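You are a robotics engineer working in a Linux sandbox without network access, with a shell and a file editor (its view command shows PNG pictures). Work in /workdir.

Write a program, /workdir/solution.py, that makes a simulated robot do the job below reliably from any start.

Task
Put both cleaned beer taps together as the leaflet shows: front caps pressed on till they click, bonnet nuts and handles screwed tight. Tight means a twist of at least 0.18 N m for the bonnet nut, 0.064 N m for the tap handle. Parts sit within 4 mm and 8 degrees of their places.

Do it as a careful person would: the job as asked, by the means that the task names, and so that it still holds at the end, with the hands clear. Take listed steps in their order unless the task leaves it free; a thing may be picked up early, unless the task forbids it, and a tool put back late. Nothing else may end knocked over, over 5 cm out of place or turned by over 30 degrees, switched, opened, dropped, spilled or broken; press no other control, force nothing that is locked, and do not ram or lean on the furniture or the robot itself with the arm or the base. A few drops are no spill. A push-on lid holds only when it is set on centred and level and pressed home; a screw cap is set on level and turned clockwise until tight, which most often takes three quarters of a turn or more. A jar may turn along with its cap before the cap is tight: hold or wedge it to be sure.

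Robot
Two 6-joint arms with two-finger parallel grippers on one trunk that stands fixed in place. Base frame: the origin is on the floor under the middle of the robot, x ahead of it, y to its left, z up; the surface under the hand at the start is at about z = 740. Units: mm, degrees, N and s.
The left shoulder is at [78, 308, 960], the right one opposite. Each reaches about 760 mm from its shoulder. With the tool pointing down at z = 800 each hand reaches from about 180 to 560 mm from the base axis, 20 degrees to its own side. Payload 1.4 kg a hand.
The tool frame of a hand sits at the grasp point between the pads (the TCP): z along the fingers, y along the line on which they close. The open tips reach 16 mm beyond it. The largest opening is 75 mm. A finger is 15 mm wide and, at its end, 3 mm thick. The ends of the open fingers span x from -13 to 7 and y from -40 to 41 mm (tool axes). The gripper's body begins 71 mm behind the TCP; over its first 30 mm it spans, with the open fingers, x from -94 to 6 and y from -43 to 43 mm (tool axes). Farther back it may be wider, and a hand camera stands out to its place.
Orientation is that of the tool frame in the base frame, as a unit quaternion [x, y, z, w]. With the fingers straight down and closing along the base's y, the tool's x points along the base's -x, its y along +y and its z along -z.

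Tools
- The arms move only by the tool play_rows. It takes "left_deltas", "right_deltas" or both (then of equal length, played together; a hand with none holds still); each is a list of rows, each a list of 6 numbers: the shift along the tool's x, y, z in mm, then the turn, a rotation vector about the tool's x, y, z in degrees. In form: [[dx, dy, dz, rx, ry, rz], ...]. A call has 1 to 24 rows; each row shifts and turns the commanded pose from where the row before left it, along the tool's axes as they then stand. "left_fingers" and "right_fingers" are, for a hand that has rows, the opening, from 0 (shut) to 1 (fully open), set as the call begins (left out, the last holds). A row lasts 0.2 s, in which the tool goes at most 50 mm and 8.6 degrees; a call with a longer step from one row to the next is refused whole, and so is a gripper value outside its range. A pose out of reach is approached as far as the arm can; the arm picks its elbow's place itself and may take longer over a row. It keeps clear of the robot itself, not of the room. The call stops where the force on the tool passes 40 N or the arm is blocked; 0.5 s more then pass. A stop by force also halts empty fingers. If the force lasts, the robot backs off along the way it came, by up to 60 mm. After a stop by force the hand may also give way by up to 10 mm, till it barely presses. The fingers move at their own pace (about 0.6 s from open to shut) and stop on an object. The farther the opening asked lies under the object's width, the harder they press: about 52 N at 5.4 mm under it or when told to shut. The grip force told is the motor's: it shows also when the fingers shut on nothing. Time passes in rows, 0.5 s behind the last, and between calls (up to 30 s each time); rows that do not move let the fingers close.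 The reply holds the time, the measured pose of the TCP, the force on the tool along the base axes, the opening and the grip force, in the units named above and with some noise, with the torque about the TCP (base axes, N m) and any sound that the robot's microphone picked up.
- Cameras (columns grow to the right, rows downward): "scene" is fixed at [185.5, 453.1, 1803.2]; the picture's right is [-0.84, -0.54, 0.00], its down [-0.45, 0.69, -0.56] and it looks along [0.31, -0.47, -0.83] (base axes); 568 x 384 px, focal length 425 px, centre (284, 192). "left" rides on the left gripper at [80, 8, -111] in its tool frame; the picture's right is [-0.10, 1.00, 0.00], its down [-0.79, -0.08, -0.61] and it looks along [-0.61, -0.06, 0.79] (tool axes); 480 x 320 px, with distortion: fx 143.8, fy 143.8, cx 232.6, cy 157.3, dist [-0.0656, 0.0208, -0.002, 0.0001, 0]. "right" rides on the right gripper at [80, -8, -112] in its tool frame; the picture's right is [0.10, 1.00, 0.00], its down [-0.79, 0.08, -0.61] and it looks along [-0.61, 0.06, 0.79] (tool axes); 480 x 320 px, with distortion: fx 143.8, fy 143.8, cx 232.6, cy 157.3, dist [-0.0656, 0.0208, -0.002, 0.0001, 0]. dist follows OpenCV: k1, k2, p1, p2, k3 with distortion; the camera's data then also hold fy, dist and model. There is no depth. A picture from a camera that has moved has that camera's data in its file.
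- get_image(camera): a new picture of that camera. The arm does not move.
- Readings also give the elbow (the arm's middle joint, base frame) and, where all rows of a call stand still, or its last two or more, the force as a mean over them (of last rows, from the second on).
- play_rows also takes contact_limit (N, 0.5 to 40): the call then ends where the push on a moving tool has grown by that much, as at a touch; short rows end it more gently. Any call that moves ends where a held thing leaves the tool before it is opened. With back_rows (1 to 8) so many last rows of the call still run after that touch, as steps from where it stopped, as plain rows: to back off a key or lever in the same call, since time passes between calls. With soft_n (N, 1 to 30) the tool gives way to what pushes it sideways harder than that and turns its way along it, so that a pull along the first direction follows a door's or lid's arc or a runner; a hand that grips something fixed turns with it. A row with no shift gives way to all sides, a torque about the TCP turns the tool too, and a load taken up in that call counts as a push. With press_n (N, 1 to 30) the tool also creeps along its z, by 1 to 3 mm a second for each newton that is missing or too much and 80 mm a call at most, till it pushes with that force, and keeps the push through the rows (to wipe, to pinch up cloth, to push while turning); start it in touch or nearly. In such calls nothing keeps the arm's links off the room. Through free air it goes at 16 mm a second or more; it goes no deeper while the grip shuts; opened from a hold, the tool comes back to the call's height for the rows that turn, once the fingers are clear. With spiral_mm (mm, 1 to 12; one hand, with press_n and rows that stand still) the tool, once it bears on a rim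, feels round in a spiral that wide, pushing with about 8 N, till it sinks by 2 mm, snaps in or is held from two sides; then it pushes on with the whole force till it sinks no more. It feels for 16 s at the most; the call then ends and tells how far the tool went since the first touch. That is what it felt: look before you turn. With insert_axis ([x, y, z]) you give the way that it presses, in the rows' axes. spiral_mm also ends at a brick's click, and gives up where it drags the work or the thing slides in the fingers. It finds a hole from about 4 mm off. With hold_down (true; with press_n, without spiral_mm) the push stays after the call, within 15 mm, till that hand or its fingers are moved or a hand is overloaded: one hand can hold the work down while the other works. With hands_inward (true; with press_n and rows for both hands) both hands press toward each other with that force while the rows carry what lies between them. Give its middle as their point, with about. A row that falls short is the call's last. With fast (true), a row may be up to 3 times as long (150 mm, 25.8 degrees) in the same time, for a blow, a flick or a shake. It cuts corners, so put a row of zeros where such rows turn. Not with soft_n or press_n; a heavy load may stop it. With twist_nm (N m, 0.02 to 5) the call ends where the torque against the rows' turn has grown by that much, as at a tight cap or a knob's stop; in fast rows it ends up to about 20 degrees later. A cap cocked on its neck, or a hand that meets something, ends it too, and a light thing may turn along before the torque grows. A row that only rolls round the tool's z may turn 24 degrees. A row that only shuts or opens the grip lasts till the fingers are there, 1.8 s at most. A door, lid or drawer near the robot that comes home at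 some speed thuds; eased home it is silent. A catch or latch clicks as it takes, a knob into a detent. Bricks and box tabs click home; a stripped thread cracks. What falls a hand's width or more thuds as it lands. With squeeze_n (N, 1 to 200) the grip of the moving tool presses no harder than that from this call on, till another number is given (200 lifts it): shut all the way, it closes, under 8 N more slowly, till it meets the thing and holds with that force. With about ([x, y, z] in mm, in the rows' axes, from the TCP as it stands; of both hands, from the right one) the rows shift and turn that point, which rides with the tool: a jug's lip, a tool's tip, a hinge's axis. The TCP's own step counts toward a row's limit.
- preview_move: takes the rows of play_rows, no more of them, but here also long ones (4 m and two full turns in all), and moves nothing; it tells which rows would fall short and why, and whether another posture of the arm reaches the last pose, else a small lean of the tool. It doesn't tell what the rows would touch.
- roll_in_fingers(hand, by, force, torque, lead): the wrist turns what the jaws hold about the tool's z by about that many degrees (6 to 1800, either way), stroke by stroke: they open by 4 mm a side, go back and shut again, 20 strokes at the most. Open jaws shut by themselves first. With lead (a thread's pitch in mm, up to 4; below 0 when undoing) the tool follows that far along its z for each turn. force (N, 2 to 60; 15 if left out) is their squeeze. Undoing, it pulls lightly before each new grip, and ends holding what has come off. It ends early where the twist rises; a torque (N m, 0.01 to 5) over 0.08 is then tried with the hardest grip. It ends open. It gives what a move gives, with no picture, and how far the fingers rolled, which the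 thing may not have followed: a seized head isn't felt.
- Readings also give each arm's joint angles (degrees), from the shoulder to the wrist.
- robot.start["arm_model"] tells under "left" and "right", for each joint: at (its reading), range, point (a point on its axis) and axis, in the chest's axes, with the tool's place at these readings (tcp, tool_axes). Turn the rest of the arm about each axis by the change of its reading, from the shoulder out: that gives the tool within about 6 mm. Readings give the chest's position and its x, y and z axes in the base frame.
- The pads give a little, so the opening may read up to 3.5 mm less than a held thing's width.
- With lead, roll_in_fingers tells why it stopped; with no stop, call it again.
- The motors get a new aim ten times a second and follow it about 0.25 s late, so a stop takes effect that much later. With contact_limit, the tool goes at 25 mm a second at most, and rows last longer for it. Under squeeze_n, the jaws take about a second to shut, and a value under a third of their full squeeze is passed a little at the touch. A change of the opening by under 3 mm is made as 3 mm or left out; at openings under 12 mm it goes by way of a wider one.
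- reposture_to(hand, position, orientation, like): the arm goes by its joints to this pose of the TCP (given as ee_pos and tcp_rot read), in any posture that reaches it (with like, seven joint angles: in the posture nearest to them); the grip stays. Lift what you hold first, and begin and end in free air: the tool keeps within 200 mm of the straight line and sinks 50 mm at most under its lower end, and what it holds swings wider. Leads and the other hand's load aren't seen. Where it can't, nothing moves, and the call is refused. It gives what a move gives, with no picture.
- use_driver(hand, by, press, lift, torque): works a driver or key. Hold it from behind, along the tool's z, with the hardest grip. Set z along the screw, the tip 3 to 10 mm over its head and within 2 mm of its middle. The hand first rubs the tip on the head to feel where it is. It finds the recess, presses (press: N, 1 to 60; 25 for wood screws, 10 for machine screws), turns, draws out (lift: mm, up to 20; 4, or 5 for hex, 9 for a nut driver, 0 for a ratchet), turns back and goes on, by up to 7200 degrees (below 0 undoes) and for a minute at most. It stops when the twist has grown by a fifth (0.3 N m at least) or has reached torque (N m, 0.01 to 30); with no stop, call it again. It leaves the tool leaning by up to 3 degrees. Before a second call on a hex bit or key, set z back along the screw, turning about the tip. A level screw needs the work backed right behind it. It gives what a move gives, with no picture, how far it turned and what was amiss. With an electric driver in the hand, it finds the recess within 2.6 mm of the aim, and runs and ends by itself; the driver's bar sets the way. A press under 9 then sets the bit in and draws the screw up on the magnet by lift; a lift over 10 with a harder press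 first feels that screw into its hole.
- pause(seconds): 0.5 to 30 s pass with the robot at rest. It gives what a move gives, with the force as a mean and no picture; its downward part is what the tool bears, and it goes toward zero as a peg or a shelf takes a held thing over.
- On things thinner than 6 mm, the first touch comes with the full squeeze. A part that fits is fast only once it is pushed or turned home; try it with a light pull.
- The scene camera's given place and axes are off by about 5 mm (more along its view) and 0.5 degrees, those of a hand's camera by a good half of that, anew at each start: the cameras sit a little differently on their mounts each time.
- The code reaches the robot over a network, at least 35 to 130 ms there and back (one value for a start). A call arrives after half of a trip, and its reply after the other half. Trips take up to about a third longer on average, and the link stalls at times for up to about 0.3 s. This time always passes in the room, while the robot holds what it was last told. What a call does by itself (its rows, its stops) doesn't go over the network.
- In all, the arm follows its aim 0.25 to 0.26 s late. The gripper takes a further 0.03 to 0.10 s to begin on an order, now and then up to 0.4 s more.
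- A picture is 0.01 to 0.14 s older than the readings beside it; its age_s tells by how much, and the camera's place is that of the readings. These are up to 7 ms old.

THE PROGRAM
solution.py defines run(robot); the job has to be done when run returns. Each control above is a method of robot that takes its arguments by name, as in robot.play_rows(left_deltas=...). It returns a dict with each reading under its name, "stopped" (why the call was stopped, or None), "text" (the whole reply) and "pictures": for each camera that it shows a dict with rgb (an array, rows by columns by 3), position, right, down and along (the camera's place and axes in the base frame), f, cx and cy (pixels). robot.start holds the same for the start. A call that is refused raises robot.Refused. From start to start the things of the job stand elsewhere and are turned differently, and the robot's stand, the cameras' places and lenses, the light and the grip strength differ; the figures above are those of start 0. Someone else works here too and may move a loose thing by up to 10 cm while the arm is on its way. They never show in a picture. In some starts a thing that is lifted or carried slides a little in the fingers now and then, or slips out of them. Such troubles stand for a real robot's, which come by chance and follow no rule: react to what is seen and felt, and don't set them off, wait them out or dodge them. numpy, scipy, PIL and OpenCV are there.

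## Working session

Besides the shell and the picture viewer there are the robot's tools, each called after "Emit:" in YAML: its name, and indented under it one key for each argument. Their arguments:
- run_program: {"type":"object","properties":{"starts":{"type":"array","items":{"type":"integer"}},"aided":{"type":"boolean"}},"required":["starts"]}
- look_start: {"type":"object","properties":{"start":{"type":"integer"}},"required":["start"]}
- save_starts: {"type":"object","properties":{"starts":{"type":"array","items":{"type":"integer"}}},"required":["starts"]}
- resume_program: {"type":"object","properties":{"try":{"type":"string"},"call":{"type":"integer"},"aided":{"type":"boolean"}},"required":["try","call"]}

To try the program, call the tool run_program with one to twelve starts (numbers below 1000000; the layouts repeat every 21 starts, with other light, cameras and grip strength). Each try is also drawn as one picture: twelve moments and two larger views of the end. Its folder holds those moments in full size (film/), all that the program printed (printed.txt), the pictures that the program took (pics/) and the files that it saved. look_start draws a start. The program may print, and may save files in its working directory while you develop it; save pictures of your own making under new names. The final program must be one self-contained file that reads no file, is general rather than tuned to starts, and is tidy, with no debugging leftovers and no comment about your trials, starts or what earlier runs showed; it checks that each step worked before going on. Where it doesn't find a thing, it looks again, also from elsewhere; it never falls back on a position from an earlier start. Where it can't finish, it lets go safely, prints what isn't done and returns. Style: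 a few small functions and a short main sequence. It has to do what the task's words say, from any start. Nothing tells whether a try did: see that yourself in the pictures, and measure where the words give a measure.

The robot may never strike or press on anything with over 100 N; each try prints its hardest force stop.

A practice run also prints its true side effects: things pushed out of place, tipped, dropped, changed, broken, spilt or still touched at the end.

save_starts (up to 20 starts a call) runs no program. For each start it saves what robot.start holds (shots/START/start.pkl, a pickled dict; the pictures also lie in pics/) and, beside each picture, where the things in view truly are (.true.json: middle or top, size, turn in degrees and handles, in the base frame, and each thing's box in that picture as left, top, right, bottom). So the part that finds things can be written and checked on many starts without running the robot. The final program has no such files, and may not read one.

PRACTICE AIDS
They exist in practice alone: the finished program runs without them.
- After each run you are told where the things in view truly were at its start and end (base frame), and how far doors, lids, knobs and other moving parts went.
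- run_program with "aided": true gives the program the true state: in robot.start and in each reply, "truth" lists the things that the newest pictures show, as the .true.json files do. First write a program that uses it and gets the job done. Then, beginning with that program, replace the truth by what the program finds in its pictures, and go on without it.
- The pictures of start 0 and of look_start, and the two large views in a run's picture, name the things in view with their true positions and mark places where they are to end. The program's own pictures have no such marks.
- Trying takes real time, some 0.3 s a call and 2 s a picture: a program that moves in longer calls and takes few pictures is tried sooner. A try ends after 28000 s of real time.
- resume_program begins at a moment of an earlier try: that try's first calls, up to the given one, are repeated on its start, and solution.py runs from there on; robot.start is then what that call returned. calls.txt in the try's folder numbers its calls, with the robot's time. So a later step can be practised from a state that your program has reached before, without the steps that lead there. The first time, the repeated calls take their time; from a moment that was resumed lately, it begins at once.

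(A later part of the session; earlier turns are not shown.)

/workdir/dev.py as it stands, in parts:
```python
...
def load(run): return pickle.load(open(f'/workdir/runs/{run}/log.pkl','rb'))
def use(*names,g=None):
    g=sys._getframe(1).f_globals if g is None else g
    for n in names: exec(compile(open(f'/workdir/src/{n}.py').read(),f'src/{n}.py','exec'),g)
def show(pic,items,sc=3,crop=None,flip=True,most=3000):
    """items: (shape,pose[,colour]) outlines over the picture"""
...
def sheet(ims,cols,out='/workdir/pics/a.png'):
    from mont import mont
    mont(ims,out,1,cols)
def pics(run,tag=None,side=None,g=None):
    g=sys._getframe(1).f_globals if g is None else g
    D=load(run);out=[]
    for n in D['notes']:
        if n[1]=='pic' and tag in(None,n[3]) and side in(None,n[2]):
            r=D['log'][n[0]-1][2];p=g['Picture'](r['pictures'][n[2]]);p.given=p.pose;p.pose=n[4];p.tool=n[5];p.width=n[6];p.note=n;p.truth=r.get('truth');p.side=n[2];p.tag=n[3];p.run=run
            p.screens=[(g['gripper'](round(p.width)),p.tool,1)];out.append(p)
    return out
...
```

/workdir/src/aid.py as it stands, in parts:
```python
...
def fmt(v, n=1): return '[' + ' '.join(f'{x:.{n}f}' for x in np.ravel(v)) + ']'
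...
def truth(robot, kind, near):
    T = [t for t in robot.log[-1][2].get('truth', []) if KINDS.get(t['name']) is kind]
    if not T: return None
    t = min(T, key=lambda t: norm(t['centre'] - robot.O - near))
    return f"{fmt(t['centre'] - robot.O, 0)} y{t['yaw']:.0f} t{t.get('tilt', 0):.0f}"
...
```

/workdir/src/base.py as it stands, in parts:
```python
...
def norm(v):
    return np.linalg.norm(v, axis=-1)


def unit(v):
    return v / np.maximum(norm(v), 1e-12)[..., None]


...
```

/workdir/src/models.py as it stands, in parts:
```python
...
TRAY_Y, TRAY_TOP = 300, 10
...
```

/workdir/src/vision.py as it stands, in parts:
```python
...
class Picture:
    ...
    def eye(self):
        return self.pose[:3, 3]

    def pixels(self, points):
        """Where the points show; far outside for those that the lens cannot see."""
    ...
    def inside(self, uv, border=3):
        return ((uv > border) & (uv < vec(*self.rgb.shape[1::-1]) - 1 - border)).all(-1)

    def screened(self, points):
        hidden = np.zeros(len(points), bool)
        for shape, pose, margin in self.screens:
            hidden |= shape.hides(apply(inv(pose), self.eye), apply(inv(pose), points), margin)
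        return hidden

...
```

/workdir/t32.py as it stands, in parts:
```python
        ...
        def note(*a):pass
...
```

Emit:
run_program:
  starts: [46,49,50,53,54,58,45,51,57,61]
  aided: true

```text
start 46: the program ran to its end; ended at 39 s after 27 calls; force stops 0; side effects: none; picture: runs/027_start46/film.png
truly, at the start (base frame, mm): valve piston middle [375.0, 410.0, 767.0], turned -90.0 degrees; ball lever middle [445.0, 410.0, 788.0], turned -90.0 degrees; ball washer middle [345.0, 352.0, 756.0], turned -72.0 degrees; brass collar middle [644.0, 78.0, 746.0], turned -4.0 degrees; beer badge middle [517.0, 310.0, 787.0], turned -90.0 degrees; valve piston middle [375.0, -190.0, 767.0], turned -90.0 degrees; ball lever middle [445.0, -190.0, 788.0], turned -90.0 degrees; ball washer middle [571.0, -121.0, 746.0], turned 29.0 degrees; brass collar middle [613.0, -229.0, 746.0], turned 78.0 degrees; water badge middle [517.0, -290.0, 787.0], turned -90.0 degrees; front cap middle [382.0, 350.0, 768.0], turned -90.0 degrees; bonnet nut middle [381.0, 301.0, 761.0], turned -101.0 degrees; tap handle middle [436.0, 333.0, 761.0], turned -91.0 degrees; front cap middle [353.0, -282.0, 760.0], turned 11.0 degrees; bonnet nut middle [476.0, -318.0, 761.0], turned -66.0 degrees; tap handle middle [498.0, -227.0, 761.0], turned 87.0 degrees
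truly, at the end (base frame, mm): valve piston middle [375.0, 410.0, 767.0], turned -90.0 degrees; ball lever middle [445.0, 410.0, 788.0], turned -90.0 degrees; ball washer middle [345.0, 352.0, 756.0], turned -72.0 degrees; brass collar middle [644.0, 78.0, 746.0], turned -4.0 degrees; beer badge middle [517.0, 310.0, 787.0], turned -90.0 degrees; valve piston middle [375.0, -190.0, 767.0], turned -90.0 degrees; ball lever middle [445.0, -190.0, 788.0], turned -90.0 degrees; ball washer middle [571.0, -121.0, 746.0], turned 29.0 degrees; brass collar middle [613.0, -229.0, 746.0], turned 78.0 degrees; water badge middle [517.0, -290.0, 787.0], turned -90.0 degrees; front cap middle [382.0, 350.0, 768.0], turned -90.0 degrees; bonnet nut middle [381.0, 301.0, 761.0], turned -101.0 degrees; tap handle middle [436.0, 333.0, 761.0], turned -91.0 degrees; front cap middle [353.0, -282.0, 760.0], turned 11.0 degrees; bonnet nut middle [476.0, -318.0, 761.0], turned -66.0 degrees; tap handle middle [498.0, -227.0, 761.0], turned 87.0 degrees
[('ball washer', '[-160 302 16]', '[1.0]'), ('ball washer', '[66 -171 6]', '[1.0]')] 16
real 53 cpu 3

start 49: the program ran to its end; ended at 36 s after 27 calls; force stops 0; side effects: none; picture: runs/027_start49/film.png
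truly, at the start (base frame, mm): valve piston middle [425.0, 260.0, 767.0], turned -90.0 degrees; ball lever middle [495.0, 260.0, 788.0], turned -90.0 degrees; brass collar middle [448.0, -26.0, 746.0], turned 169.0 degrees; beer badge middle [567.0, 160.0, 787.0], turned -90.0 degrees; valve piston middle [425.0, -340.0, 767.0], turned -90.0 degrees; ball lever middle [495.0, -340.0, 788.0], turned -90.0 degrees; ball washer middle [325.0, -545.0, 746.0], turned -141.0 degrees; brass collar middle [447.0, -158.0, 746.0], turned -122.0 degrees; water badge middle [567.0, -440.0, 787.0], turned -90.0 degrees; front cap middle [422.0, 154.0, 764.0], turned 66.0 degrees; bonnet nut middle [483.0, 176.0, 761.0], turned 1.0 degrees; tap handle middle [578.0, 250.0, 761.0], turned 113.0 degrees; front cap middle [489.0, -382.0, 763.0], turned -103.0 degrees; bonnet nut middle [478.0, -446.0, 761.0], turned -89.0 degrees; tap handle middle [578.0, -367.0, 761.0], turned -104.0 degrees
truly, at the end (base frame, mm): valve piston middle [425.0, 260.0, 767.0], turned -90.0 degrees; ball lever middle [495.0, 260.0, 788.0], turned -90.0 degrees; ball washer middle [645.0, 134.0, 746.0], turned -155.0 degrees; brass collar middle [448.0, -26.0, 746.0], turned 169.0 degrees; beer badge middle [567.0, 160.0, 787.0], turned -90.0 degrees; valve piston middle [425.0, -340.0, 767.0], turned -90.0 degrees; ball lever middle [495.0, -340.0, 788.0], turned -90.0 degrees; ball washer middle [325.0, -545.0, 746.0], turned -141.0 degrees; brass collar middle [447.0, -158.0, 746.0], turned -122.0 degrees; water badge middle [567.0, -440.0, 787.0], turned -90.0 degrees; front cap middle [422.0, 154.0, 764.0], turned 66.0 degrees; bonnet nut middle [483.0, 176.0, 761.0], turned 1.0 degrees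; tap handle middle [578.0, 250.0, 761.0], turned 113.0 degrees; front cap middle [489.0, -382.0, 763.0], turned -103.0 degrees; bonnet nut middle [478.0, -446.0, 761.0], turned -89.0 degrees; tap handle middle [578.0, -367.0, 761.0], turned -104.0 degrees
[('ball washer', '[-230 -445 6]', '[1.0]'), ('ball washer', '[90 234 6]', '[1.0]')] 16
real 52 cpu 3

start 50: the program ran to its end; ended at 38 s after 27 calls; force stops 0; side effects: none; picture: runs/027_start50/film.png
truly, at the start (base frame, mm): valve piston middle [375.0, 360.0, 767.0], turned -90.0 degrees; ball lever middle [445.0, 360.0, 788.0], turned -90.0 degrees; ball washer middle [656.0, 125.0, 746.0], turned -73.0 degrees; brass collar middle [424.0, 439.0, 746.0], turned 24.0 degrees; beer badge middle [517.0, 260.0, 787.0], turned -90.0 degrees; valve piston middle [375.0, -239.0, 767.0], turned -87.0 degrees; ball lever middle [445.0, -240.0, 788.0], turned -90.0 degrees; ball washer middle [431.0, -41.0, 746.0], turned -65.0 degrees; brass collar middle [604.0, -282.0, 746.0], turned 122.0 degrees; water badge middle [517.0, -340.0, 787.0], turned -90.0 degrees; front cap middle [451.0, 239.0, 763.0], turned -120.0 degrees; bonnet nut middle [438.0, 289.0, 761.0], turned -92.0 degrees; tap handle middle [487.0, 336.0, 761.0], turned -93.0 degrees; front cap middle [410.0, -256.0, 763.0], turned 76.0 degrees; bonnet nut middle [423.0, -349.0, 761.0], turned -79.0 degrees; tap handle middle [507.0, -274.0, 761.0], turned 33.0 degrees
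truly, at the end (base frame, mm): valve piston middle [375.0, 360.0, 767.0], turned -90.0 degrees; ball lever middle [445.0, 360.0, 788.0], turned -90.0 degrees; ball washer middle [656.0, 125.0, 746.0], turned -73.0 degrees; brass collar middle [424.0, 439.0, 746.0], turned 24.0 degrees; beer badge middle [517.0, 260.0, 787.0], turned -90.0 degrees; valve piston middle [375.0, -239.0, 767.0], turned -87.0 degrees; ball lever middle [445.0, -240.0, 788.0], turned -90.0 degrees; ball washer middle [431.0, -41.0, 746.0], turned -65.0 degrees; brass collar middle [604.0, -282.0, 746.0], turned 122.0 degrees; water badge middle [517.0, -340.0, 787.0], turned -90.0 degrees; front cap middle [451.0, 239.0, 763.0], turned -120.0 degrees; bonnet nut middle [438.0, 289.0, 761.0], turned -92.0 degrees; tap handle middle [487.0, 336.0, 761.0], turned -93.0 degrees; front cap middle [410.0, -256.0, 763.0], turned 76.0 degrees; bonnet nut middle [423.0, -349.0, 761.0], turned -79.0 degrees; tap handle middle [507.0, -274.0, 761.0], turned 33.0 degrees
[('ball washer', '[151 125 6]', '[1.0]'), ('ball washer', '[-74 -41 6]', '[1.0]')] 16
real 56 cpu 3

start 53: the program ran to its end; ended at 39 s after 27 calls; force stops 0; side effects: none; picture: runs/027_start53/film.png
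truly, at the start (base frame, mm): valve piston middle [375.0, 310.0, 767.0], turned -90.0 degrees; ball lever middle [445.0, 310.0, 788.0], turned -90.0 degrees; brass collar middle [399.0, 31.0, 746.0], turned 15.0 degrees; beer badge middle [517.0, 210.0, 787.0], turned -90.0 degrees; valve piston middle [375.0, -290.0, 767.0], turned -90.0 degrees; ball lever middle [445.0, -290.0, 788.0], turned -90.0 degrees; ball washer middle [415.0, -474.0, 746.0], turned 71.0 degrees; brass collar middle [284.0, -322.0, 746.0], turned 44.0 degrees; water badge middle [517.0, -390.0, 787.0], turned -90.0 degrees; front cap middle [378.0, 197.0, 763.0], turned -112.0 degrees; bonnet nut middle [451.0, 209.0, 761.0], turned 86.0 degrees; tap handle middle [528.0, 281.0, 761.0], turned -105.0 degrees; front cap middle [378.0, -374.0, 763.0], turned -108.0 degrees; bonnet nut middle [445.0, -377.0, 761.0], turned 88.0 degrees; tap handle middle [500.0, -272.0, 761.0], turned 126.0 degrees
truly, at the end (base frame, mm): valve piston middle [375.0, 310.0, 767.0], turned -90.0 degrees; ball lever middle [445.0, 310.0, 788.0], turned -90.0 degrees; brass collar middle [399.0, 31.0, 746.0], turned 15.0 degrees; beer badge middle [517.0, 210.0, 787.0], turned -90.0 degrees; valve piston middle [375.0, -290.0, 767.0], turned -90.0 degrees; ball lever middle [445.0, -290.0, 788.0], turned -90.0 degrees; ball washer middle [415.0, -474.0, 746.0], turned 71.0 degrees; brass collar middle [284.0, -322.0, 746.0], turned 44.0 degrees; water badge middle [517.0, -390.0, 787.0], turned -90.0 degrees; front cap middle [378.0, 197.0, 763.0], turned -112.0 degrees; bonnet nut middle [451.0, 209.0, 761.0], turned 86.0 degrees; tap handle middle [528.0, 281.0, 761.0], turned -105.0 degrees; front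 cap middle [378.0, -374.0, 763.0], turned -108.0 degrees; bonnet nut middle [445.0, -377.0, 761.0], turned 88.0 degrees; tap handle middle [500.0, -272.0, 761.0], turned 126.0 degrees
[('ball washer', '[-90 -424 6]', '[1.0]'), ('ball washer', '[10 421 6]', '[1.0]')] 16
real 57 cpu 3

start 54: the program ran to its end; ended at 41 s after 27 calls; force stops 0; side effects: none; picture: runs/027_start54/film.png
truly, at the start (base frame, mm): valve piston middle [375.0, 310.0, 767.0], turned -90.0 degrees; ball lever middle [445.0, 310.0, 788.0], turned -90.0 degrees; brass collar middle [674.0, 248.0, 746.0], turned 92.0 degrees; beer badge middle [517.0, 210.0, 787.0], turned -90.0 degrees; valve piston middle [375.0, -290.0, 767.0], turned -90.0 degrees; ball lever middle [445.0, -290.0, 788.0], turned -90.0 degrees; ball washer middle [429.0, -174.0, 746.0], turned 48.0 degrees; brass collar middle [279.0, -182.0, 746.0], turned 164.0 degrees; water badge middle [517.0, -390.0, 787.0], turned -90.0 degrees; front cap middle [387.0, 219.0, 763.0], turned -80.0 degrees; bonnet nut middle [453.0, 224.0, 761.0], turned -76.0 degrees; tap handle middle [502.0, 319.0, 761.0], turned -126.0 degrees; front cap middle [484.0, -339.0, 763.0], turned -102.0 degrees; bonnet nut middle [436.0, -399.0, 761.0], turned -60.0 degrees; tap handle middle [517.0, -290.0, 797.0], turned -90.0 degrees
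truly, at the end (base frame, mm): valve piston middle [375.0, 310.0, 767.0], turned -90.0 degrees; ball lever middle [445.0, 310.0, 788.0], turned -90.0 degrees; ball washer middle [619.0, 304.0, 746.0], turned -74.0 degrees; brass collar middle [674.0, 248.0, 746.0], turned 92.0 degrees; beer badge middle [517.0, 210.0, 787.0], turned -90.0 degrees; valve piston middle [375.0, -290.0, 767.0], turned -90.0 degrees; ball lever middle [445.0, -290.0, 788.0], turned -90.0 degrees; ball washer middle [429.0, -174.0, 746.0], turned 48.0 degrees; brass collar middle [279.0, -182.0, 746.0], turned 164.0 degrees; water badge middle [517.0, -390.0, 787.0], turned -90.0 degrees; front cap middle [387.0, 219.0, 763.0], turned -80.0 degrees; bonnet nut middle [453.0, 224.0, 761.0], turned -76.0 degrees; tap handle middle [502.0, 319.0, 761.0], turned -126.0 degrees; front cap middle [484.0, -339.0, 763.0], turned -102.0 degrees; bonnet nut middle [436.0, -399.0, 761.0], turned -60.0 degrees; tap handle middle [517.0, -290.0, 797.0], turned -90.0 degrees
[('ball washer', '[-76 -124 6]', '[1.0]'), ('ball washer', '[114 354 6]', '[1.0]')] 16
real 61 cpu 3

start 58: the program ran to its end; ended at 39 s after 27 calls; force stops 0; side effects: none; picture: runs/027_start58/film.png
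truly, at the start (base frame, mm): valve piston middle [375.0, 310.0, 767.0], turned -90.0 degrees; ball lever middle [445.0, 310.0, 788.0], turned -90.0 degrees; brass collar middle [369.0, 43.0, 746.0], turned 7.0 degrees; beer badge middle [517.0, 210.0, 787.0], turned -90.0 degrees; valve piston middle [375.0, -290.0, 767.0], turned -90.0 degrees; ball lever middle [445.0, -290.0, 788.0], turned -90.0 degrees; ball washer middle [459.0, -122.0, 746.0], turned 26.0 degrees; brass collar middle [513.0, -447.0, 756.0], turned 170.0 degrees; water badge middle [517.0, -390.0, 787.0], turned -90.0 degrees; front cap middle [375.0, 220.0, 763.0], turned -82.0 degrees; bonnet nut middle [457.0, 180.0, 761.0], turned 1.0 degrees; tap handle middle [500.0, 300.0, 761.0], turned 100.0 degrees; front cap middle [408.0, -341.0, 763.0], turned -91.0 degrees; bonnet nut middle [389.0, -404.0, 761.0], turned -105.0 degrees; tap handle middle [514.0, -333.0, 761.0], turned 142.0 degrees
truly, at the end (base frame, mm): valve piston middle [375.0, 310.0, 767.0], turned -90.0 degrees; ball lever middle [445.0, 310.0, 788.0], turned -90.0 degrees; ball washer middle [518.0, 118.0, 746.0], turned -164.0 degrees; brass collar middle [369.0, 43.0, 746.0], turned 7.0 degrees; beer badge middle [517.0, 210.0, 787.0], turned -90.0 degrees; valve piston middle [375.0, -290.0, 767.0], turned -90.0 degrees; ball lever middle [445.0, -290.0, 788.0], turned -90.0 degrees; ball washer middle [459.0, -122.0, 746.0], turned 26.0 degrees; brass collar middle [513.0, -447.0, 756.0], turned 170.0 degrees; water badge middle [517.0, -390.0, 787.0], turned -90.0 degrees; front cap middle [375.0, 220.0, 763.0], turned -82.0 degrees; bonnet nut middle [457.0, 180.0, 761.0], turned 1.0 degrees; tap handle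 middle [500.0, 300.0, 761.0], turned 100.0 degrees; front cap middle [408.0, -341.0, 763.0], turned -91.0 degrees; bonnet nut middle [389.0, -404.0, 761.0], turned -105.0 degrees; tap handle middle [514.0, -333.0, 761.0], turned 142.0 degrees
[('ball washer', '[-46 -72 6]', '[1.0]'), ('ball washer', '[13 168 6]', '[-1.0]')] 16
real 57 cpu 3

start 45: the program ran to its end; ended at 39 s after 27 calls; force stops 0; side effects: none; picture: runs/027_start45/film.png
truly, at the start (base frame, mm): valve piston middle [372.0, 360.0, 767.0], turned -90.0 degrees; ball lever middle [445.0, 360.0, 788.0], turned -90.0 degrees; ball washer middle [539.0, 85.0, 752.0], turned 96.0 degrees; brass collar middle [621.0, 333.0, 746.0], turned -155.0 degrees; beer badge middle [517.0, 260.0, 787.0], turned -90.0 degrees; valve piston middle [375.0, -240.0, 767.0], turned -90.0 degrees; ball lever middle [445.0, -240.0, 788.0], turned -90.0 degrees; ball washer middle [416.0, -62.0, 746.0], turned -149.0 degrees; brass collar middle [332.0, -279.0, 756.0], turned -93.0 degrees; water badge middle [517.0, -340.0, 787.0], turned -90.0 degrees; front cap middle [420.0, 312.0, 763.0], turned -85.0 degrees; bonnet nut middle [410.0, 243.0, 761.0], turned -88.0 degrees; tap handle middle [499.0, 315.0, 761.0], turned -97.0 degrees; front cap middle [377.0, -326.0, 763.0], turned -60.0 degrees; bonnet nut middle [465.0, -292.0, 761.0], turned -127.0 degrees; tap handle middle [517.0, -240.0, 797.0], turned -90.0 degrees
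truly, at the end (base frame, mm): valve piston middle [372.0, 360.0, 767.0], turned -90.0 degrees; ball lever middle [445.0, 360.0, 788.0], turned -90.0 degrees; ball washer middle [539.0, 85.0, 752.0], turned 96.0 degrees; brass collar middle [621.0, 333.0, 746.0], turned -155.0 degrees; beer badge middle [517.0, 260.0, 787.0], turned -90.0 degrees; valve piston middle [375.0, -240.0, 767.0], turned -90.0 degrees; ball lever middle [445.0, -240.0, 788.0], turned -90.0 degrees; ball washer middle [416.0, -62.0, 746.0], turned -149.0 degrees; brass collar middle [332.0, -279.0, 756.0], turned -93.0 degrees; water badge middle [517.0, -340.0, 787.0], turned -90.0 degrees; front cap middle [420.0, 312.0, 763.0], turned -85.0 degrees; bonnet nut middle [410.0, 243.0, 761.0], turned -88.0 degrees; tap handle middle [499.0, 315.0, 761.0], turned -97.0 degrees; front cap middle [377.0, -326.0, 763.0], turned -60.0 degrees; bonnet nut middle [465.0, -292.0, 761.0], turned -127.0 degrees; tap handle middle [517.0, -240.0, 797.0], turned -90.0 degrees
[('ball washer', '[34 85 12]', '[1.0]'), ('ball washer', '[-89 -62 6]', '[1.0]')] 16
real 56 cpu 3

start 51: the program ran to its end; ended at 38 s after 27 calls; force stops 0; side effects: none; picture: runs/027_start51/film.png
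truly, at the start (base frame, mm): valve piston middle [375.0, 260.0, 767.0], turned -90.0 degrees; ball lever middle [445.0, 260.0, 788.0], turned -90.0 degrees; ball washer middle [459.0, -42.0, 746.0], turned 1.0 degrees; brass collar middle [443.0, -6.0, 746.0], turned -164.0 degrees; beer badge middle [517.0, 160.0, 787.0], turned -90.0 degrees; valve piston middle [375.0, -340.0, 767.0], turned -90.0 degrees; ball lever middle [445.0, -340.0, 788.0], turned -90.0 degrees; brass collar middle [589.0, -390.0, 746.0], turned 140.0 degrees; water badge middle [517.0, -440.0, 787.0], turned -90.0 degrees; front cap middle [426.0, 203.0, 763.0], turned -102.0 degrees; bonnet nut middle [421.0, 148.0, 761.0], turned 11.0 degrees; tap handle middle [537.0, 234.0, 761.0], turned 69.0 degrees; front cap middle [366.0, -441.0, 763.0], turned -88.0 degrees; bonnet nut middle [442.0, -420.0, 761.0], turned -72.0 degrees; tap handle middle [517.0, -340.0, 797.0], turned -90.0 degrees
truly, at the end (base frame, mm): valve piston middle [375.0, 260.0, 767.0], turned -90.0 degrees; ball lever middle [445.0, 260.0, 788.0], turned -90.0 degrees; ball washer middle [459.0, -42.0, 746.0], turned 1.0 degrees; brass collar middle [443.0, -6.0, 746.0], turned -164.0 degrees; beer badge middle [517.0, 160.0, 787.0], turned -90.0 degrees; valve piston middle [375.0, -340.0, 767.0], turned -90.0 degrees; ball lever middle [445.0, -340.0, 788.0], turned -90.0 degrees; brass collar middle [589.0, -390.0, 746.0], turned 140.0 degrees; water badge middle [517.0, -440.0, 787.0], turned -90.0 degrees; front cap middle [426.0, 203.0, 763.0], turned -102.0 degrees; bonnet nut middle [421.0, 148.0, 761.0], turned 11.0 degrees; tap handle middle [537.0, 234.0, 761.0], turned 69.0 degrees; front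 cap middle [366.0, -441.0, 763.0], turned -88.0 degrees; bonnet nut middle [442.0, -420.0, 761.0], turned -72.0 degrees; tap handle middle [517.0, -340.0, 797.0], turned -90.0 degrees
[('ball washer', '[-46 58 6]', '[1.0]'), ('ball washer', '[47 -192 8]', '[0.0]')] 16
real 51 cpu 3

start 57: the program ran to its end; ended at 36 s after 27 calls; force stops 0; side effects: none; picture: runs/027_start57/film.png
truly, at the start (base frame, mm): valve piston middle [425.0, 360.0, 767.0], turned -90.0 degrees; ball lever middle [495.0, 360.0, 788.0], turned -90.0 degrees; brass collar middle [426.0, 104.0, 746.0], turned 3.0 degrees; beer badge middle [567.0, 260.0, 787.0], turned -90.0 degrees; valve piston middle [425.0, -240.0, 767.0], turned -90.0 degrees; ball lever middle [495.0, -240.0, 788.0], turned -90.0 degrees; ball washer middle [316.0, -311.0, 746.0], turned 164.0 degrees; brass collar middle [618.0, -391.0, 751.0], turned 127.0 degrees; water badge middle [567.0, -340.0, 787.0], turned -90.0 degrees; front cap middle [482.0, 313.0, 763.0], turned -80.0 degrees; bonnet nut middle [504.0, 248.0, 761.0], turned -93.0 degrees; tap handle middle [590.0, 334.0, 761.0], turned -65.0 degrees; front cap middle [413.0, -333.0, 763.0], turned -75.0 degrees; bonnet nut middle [482.0, -320.0, 761.0], turned -116.0 degrees; tap handle middle [562.0, -278.0, 761.0], turned -62.0 degrees
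truly, at the end (base frame, mm): valve piston middle [425.0, 360.0, 767.0], turned -90.0 degrees; ball lever middle [495.0, 360.0, 788.0], turned -90.0 degrees; ball washer middle [501.0, -148.0, 746.0], turned 135.0 degrees; brass collar middle [426.0, 104.0, 746.0], turned 3.0 degrees; beer badge middle [567.0, 260.0, 787.0], turned -90.0 degrees; valve piston middle [425.0, -240.0, 767.0], turned -90.0 degrees; ball lever middle [495.0, -240.0, 788.0], turned -90.0 degrees; ball washer middle [316.0, -311.0, 746.0], turned 164.0 degrees; brass collar middle [618.0, -391.0, 751.0], turned 127.0 degrees; water badge middle [567.0, -340.0, 787.0], turned -90.0 degrees; front cap middle [482.0, 313.0, 763.0], turned -80.0 degrees; bonnet nut middle [504.0, 248.0, 761.0], turned -93.0 degrees; tap handle middle [590.0, 334.0, 761.0], turned -65.0 degrees; front cap middle [413.0, -333.0, 763.0], turned -75.0 degrees; bonnet nut middle [482.0, -320.0, 761.0], turned -116.0 degrees; tap handle middle [562.0, -278.0, 761.0], turned -62.0 degrees
[('ball washer', '[-239 -311 6]', '[1.0]'), ('ball washer', '[-54 -148 6]', '[1.0]')] 16
real 50 cpu 3

start 61: the program ran to its end; ended at 38 s after 27 calls; force stops 0; side effects: none; picture: runs/027_start61/film.png
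truly, at the start (base frame, mm): valve piston middle [375.0, 359.0, 767.0], turned -69.0 degrees; ball lever middle [445.0, 360.0, 788.0], turned -90.0 degrees; ball washer middle [307.0, 52.0, 746.0], turned 107.0 degrees; brass collar middle [427.0, 147.0, 746.0], turned -158.0 degrees; beer badge middle [517.0, 260.0, 787.0], turned -90.0 degrees; valve piston middle [375.0, -240.0, 767.0], turned -90.0 degrees; ball lever middle [445.0, -240.0, 788.0], turned -90.0 degrees; ball washer middle [477.0, 12.0, 748.0], turned -90.0 degrees; brass collar middle [317.0, -113.0, 746.0], turned -104.0 degrees; water badge middle [517.0, -340.0, 787.0], turned -90.0 degrees; front cap middle [393.0, 249.0, 763.0], turned -91.0 degrees; bonnet nut middle [455.0, 288.0, 761.0], turned -116.0 degrees; tap handle middle [517.0, 360.0, 797.0], turned -90.0 degrees; front cap middle [393.0, -299.0, 768.0], turned -83.0 degrees; bonnet nut middle [442.0, -349.0, 761.0], turned -91.0 degrees; tap handle middle [539.0, -271.0, 761.0], turned -109.0 degrees
truly, at the end (base frame, mm): valve piston middle [375.0, 359.0, 767.0], turned -69.0 degrees; ball lever middle [445.0, 360.0, 788.0], turned -90.0 degrees; ball washer middle [307.0, 52.0, 746.0], turned 107.0 degrees; brass collar middle [427.0, 147.0, 746.0], turned -158.0 degrees; beer badge middle [517.0, 260.0, 787.0], turned -90.0 degrees; valve piston middle [375.0, -240.0, 767.0], turned -90.0 degrees; ball lever middle [445.0, -240.0, 788.0], turned -90.0 degrees; ball washer middle [477.0, 12.0, 748.0], turned -90.0 degrees; brass collar middle [317.0, -113.0, 746.0], turned -104.0 degrees; water badge middle [517.0, -340.0, 787.0], turned -90.0 degrees; front cap middle [393.0, 249.0, 763.0], turned -91.0 degrees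; bonnet nut middle [455.0, 288.0, 761.0], turned -116.0 degrees; tap handle middle [517.0, 360.0, 797.0], turned -90.0 degrees; front cap middle [393.0, -299.0, 768.0], turned -83.0 degrees; bonnet nut middle [442.0, -349.0, 761.0], turned -91.0 degrees; tap handle middle [539.0, -271.0, 761.0], turned -109.0 degrees
[('ball washer', '[-198 52 6]', '[1.0]'), ('ball washer', '[-28 12 8]', '[0.0]')] 16
real 58 cpu 3
```

```bash
cd /workdir; export OMP_NUM_THREADS=1 OPENBLAS_NUM_THREADS=1
cat > t37.py <<'E'
from dev import *
use('base','vision','models','arm','move','bench','aid')
run=sys.argv[1]
P=pics(run)
print([(p.side[0],round(p.note[7],2),fmt(p.eye,0)) for p in P])
sheet([show(p,[],1) for p in P],3)
E
python3 t37.py 027_start46
```

```text
[('l', np.float64(0.68), '[-365 403 285]'), ('l', np.float64(0.73), '[-168 373 257]'), ('l', np.float64(0.74), '[-97 370 234]'), ('l', np.float64(0.71), '[-141 281 251]'), ('l', np.float64(0.72), '[-65 192 233]'), ('l', np.float64(0.73), '[-176 120 260]'), ('r', np.float64(0.56), '[-355 -403 281]'), ('r', np.float64(0.63), '[-179 -384 260]'), ('r', np.float64(0.62), '[-100 -369 233]'), ('r', np.float64(0.63), '[-143 -278 251]'), ('r', np.float64(0.62), '[-69 -192 236]'), ('r', np.float64(0.65), '[-210 -149 249]')]
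```

View /workdir/pics/a.png

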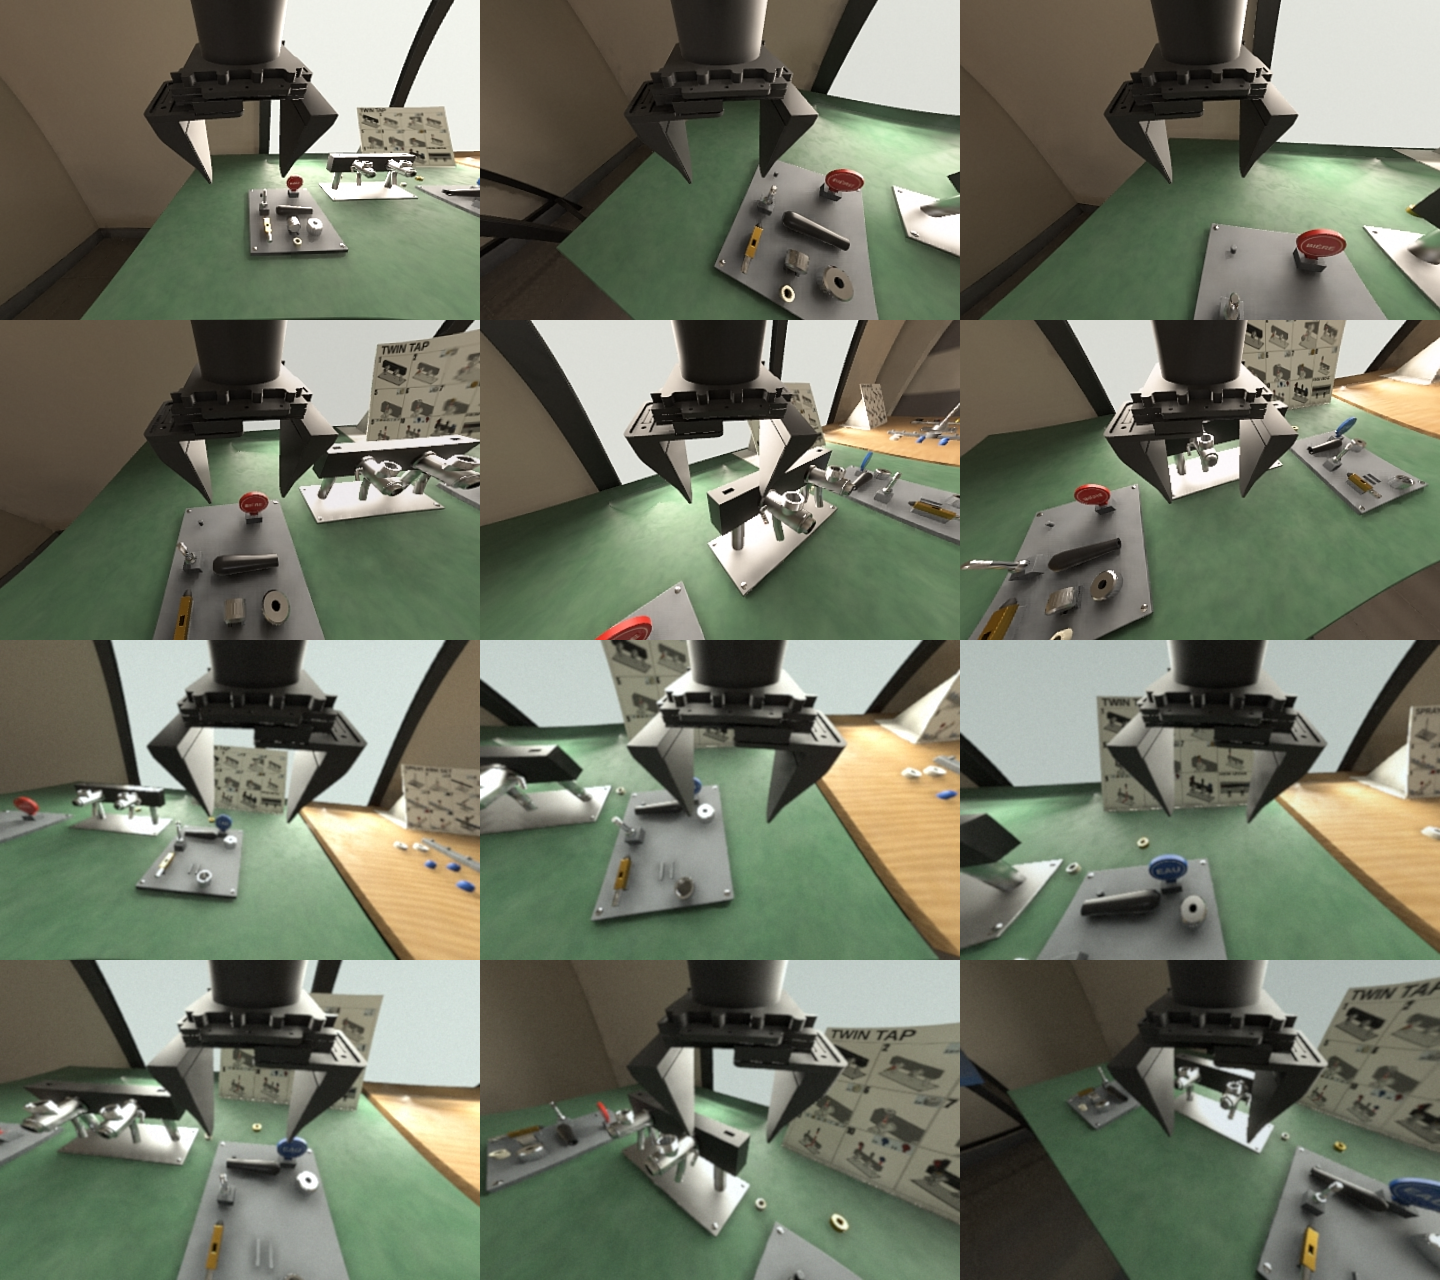

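```bash
cd /workdir; export OMP_NUM_THREADS=1 OPENBLAS_NUM_THREADS=1
cat > src/find.py <<'E'
# ---------------------------------------------------------------- finding the loose parts

CELL = 2
GRID = np.stack(np.meshgrid(np.arange(-264, 250, CELL), np.arange(-560, 560, CELL), 0., indexing="ij"), -1)[:, :, 0]


def ground(points):
    """Height of the table, the tray or the plate under each point."""
    x, y = points[..., 0], abs(points[..., 1])
    return TRAY_TOP * ((abs(x + 60) < 115) & (abs(y - TRAY_Y) < 100)) + 5.5 * ((abs(x - 41.2) < 50) & (y < 140))


def oddness(picture):
    """How much each pixel differs from its surroundings."""
    around = cv2.medianBlur(picture.rgb.astype(np.uint8), 31).astype(np.float32)
    change = np.log((picture.rgb + 15) / (around + 15))
    light = change.mean(2)
    odd = np.hypot(np.maximum(light, -.6 * light), 3 * norm(change - light[..., None]))
    return (odd ** 2 / (odd ** 2 + .25 ** 2)).astype(np.float32)


def footprints(pictures):
    """For each cell of the grid, how surely something stands on it."""
    points = GRID + Z * (ground(GRID) + 6)[..., None]
    total, weight = np.zeros((2,) + GRID.shape[:2])
    for picture in pictures:
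        uv = picture.pixels(points)
        seen = picture.inside(uv)
        seen[seen] = ~picture.screened(points[seen])
        sight = picture.eye - points
        w = seen * unit(sight)[..., 2] * (picture.f / norm(sight)) ** 2
        total += w * np.log(.05 + cv2.remap(oddness(picture), uv.astype(np.float32), None, cv2.INTER_LINEAR))
        weight += w
    return np.exp((total - .1) / (weight + .03)), weight
E
cat >> dev.py <<'E'
def survey(run):
    g=sys._getframe(1).f_globals;P=pics(run,g=g)
    for p in P: p.screens.append((g['STATION'],np.eye(4),-1))
    D=load(run);O=D['notes'][0][2];T={}
    for r in [D['start']]+[l[2] for l in D['log']]:
        for t in r.get('truth',[]):
            if t['name'] in g['KINDS']: T[t['name'],tuple(np.round(t['centre'],-1))]=(g['KINDS'][t['name']],g['true_pose'](t,O))
    return P,list(T.values())
E
cat > t38.py <<'E'
from dev import *
use('base','vision','models','arm','move','bench','aid','find')
ims=[]
for run in sys.argv[1:]:
    P,T=survey(run);t=time.time()
    F,W=footprints(P);print(time.time()-t,len(T))
    im=cv2.cvtColor((F.clip(0,1)*255).astype(np.uint8),cv2.COLOR_GRAY2BGR);im[W<.1,0]=120
    for k,p in T: cv2.circle(im,(int((p[1,3]+560)/2),int((p[0,3]+264)/2)),1,(0,0,255),-1)
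    ims.append(cv2.resize(im[::-1,::-1],None,fx=1.3,fy=1.3))
sheet(ims,2)
E
python3 t38.py 027_start46 027_start45 027_start49 027_start50 027_start57 027_start61
```

```text
1.4977264404296875 16
1.5419881343841553 16
1.607605218887329 16
1.6850240230560303 16
1.4285986423492432 16
1.4600560665130615 16
```

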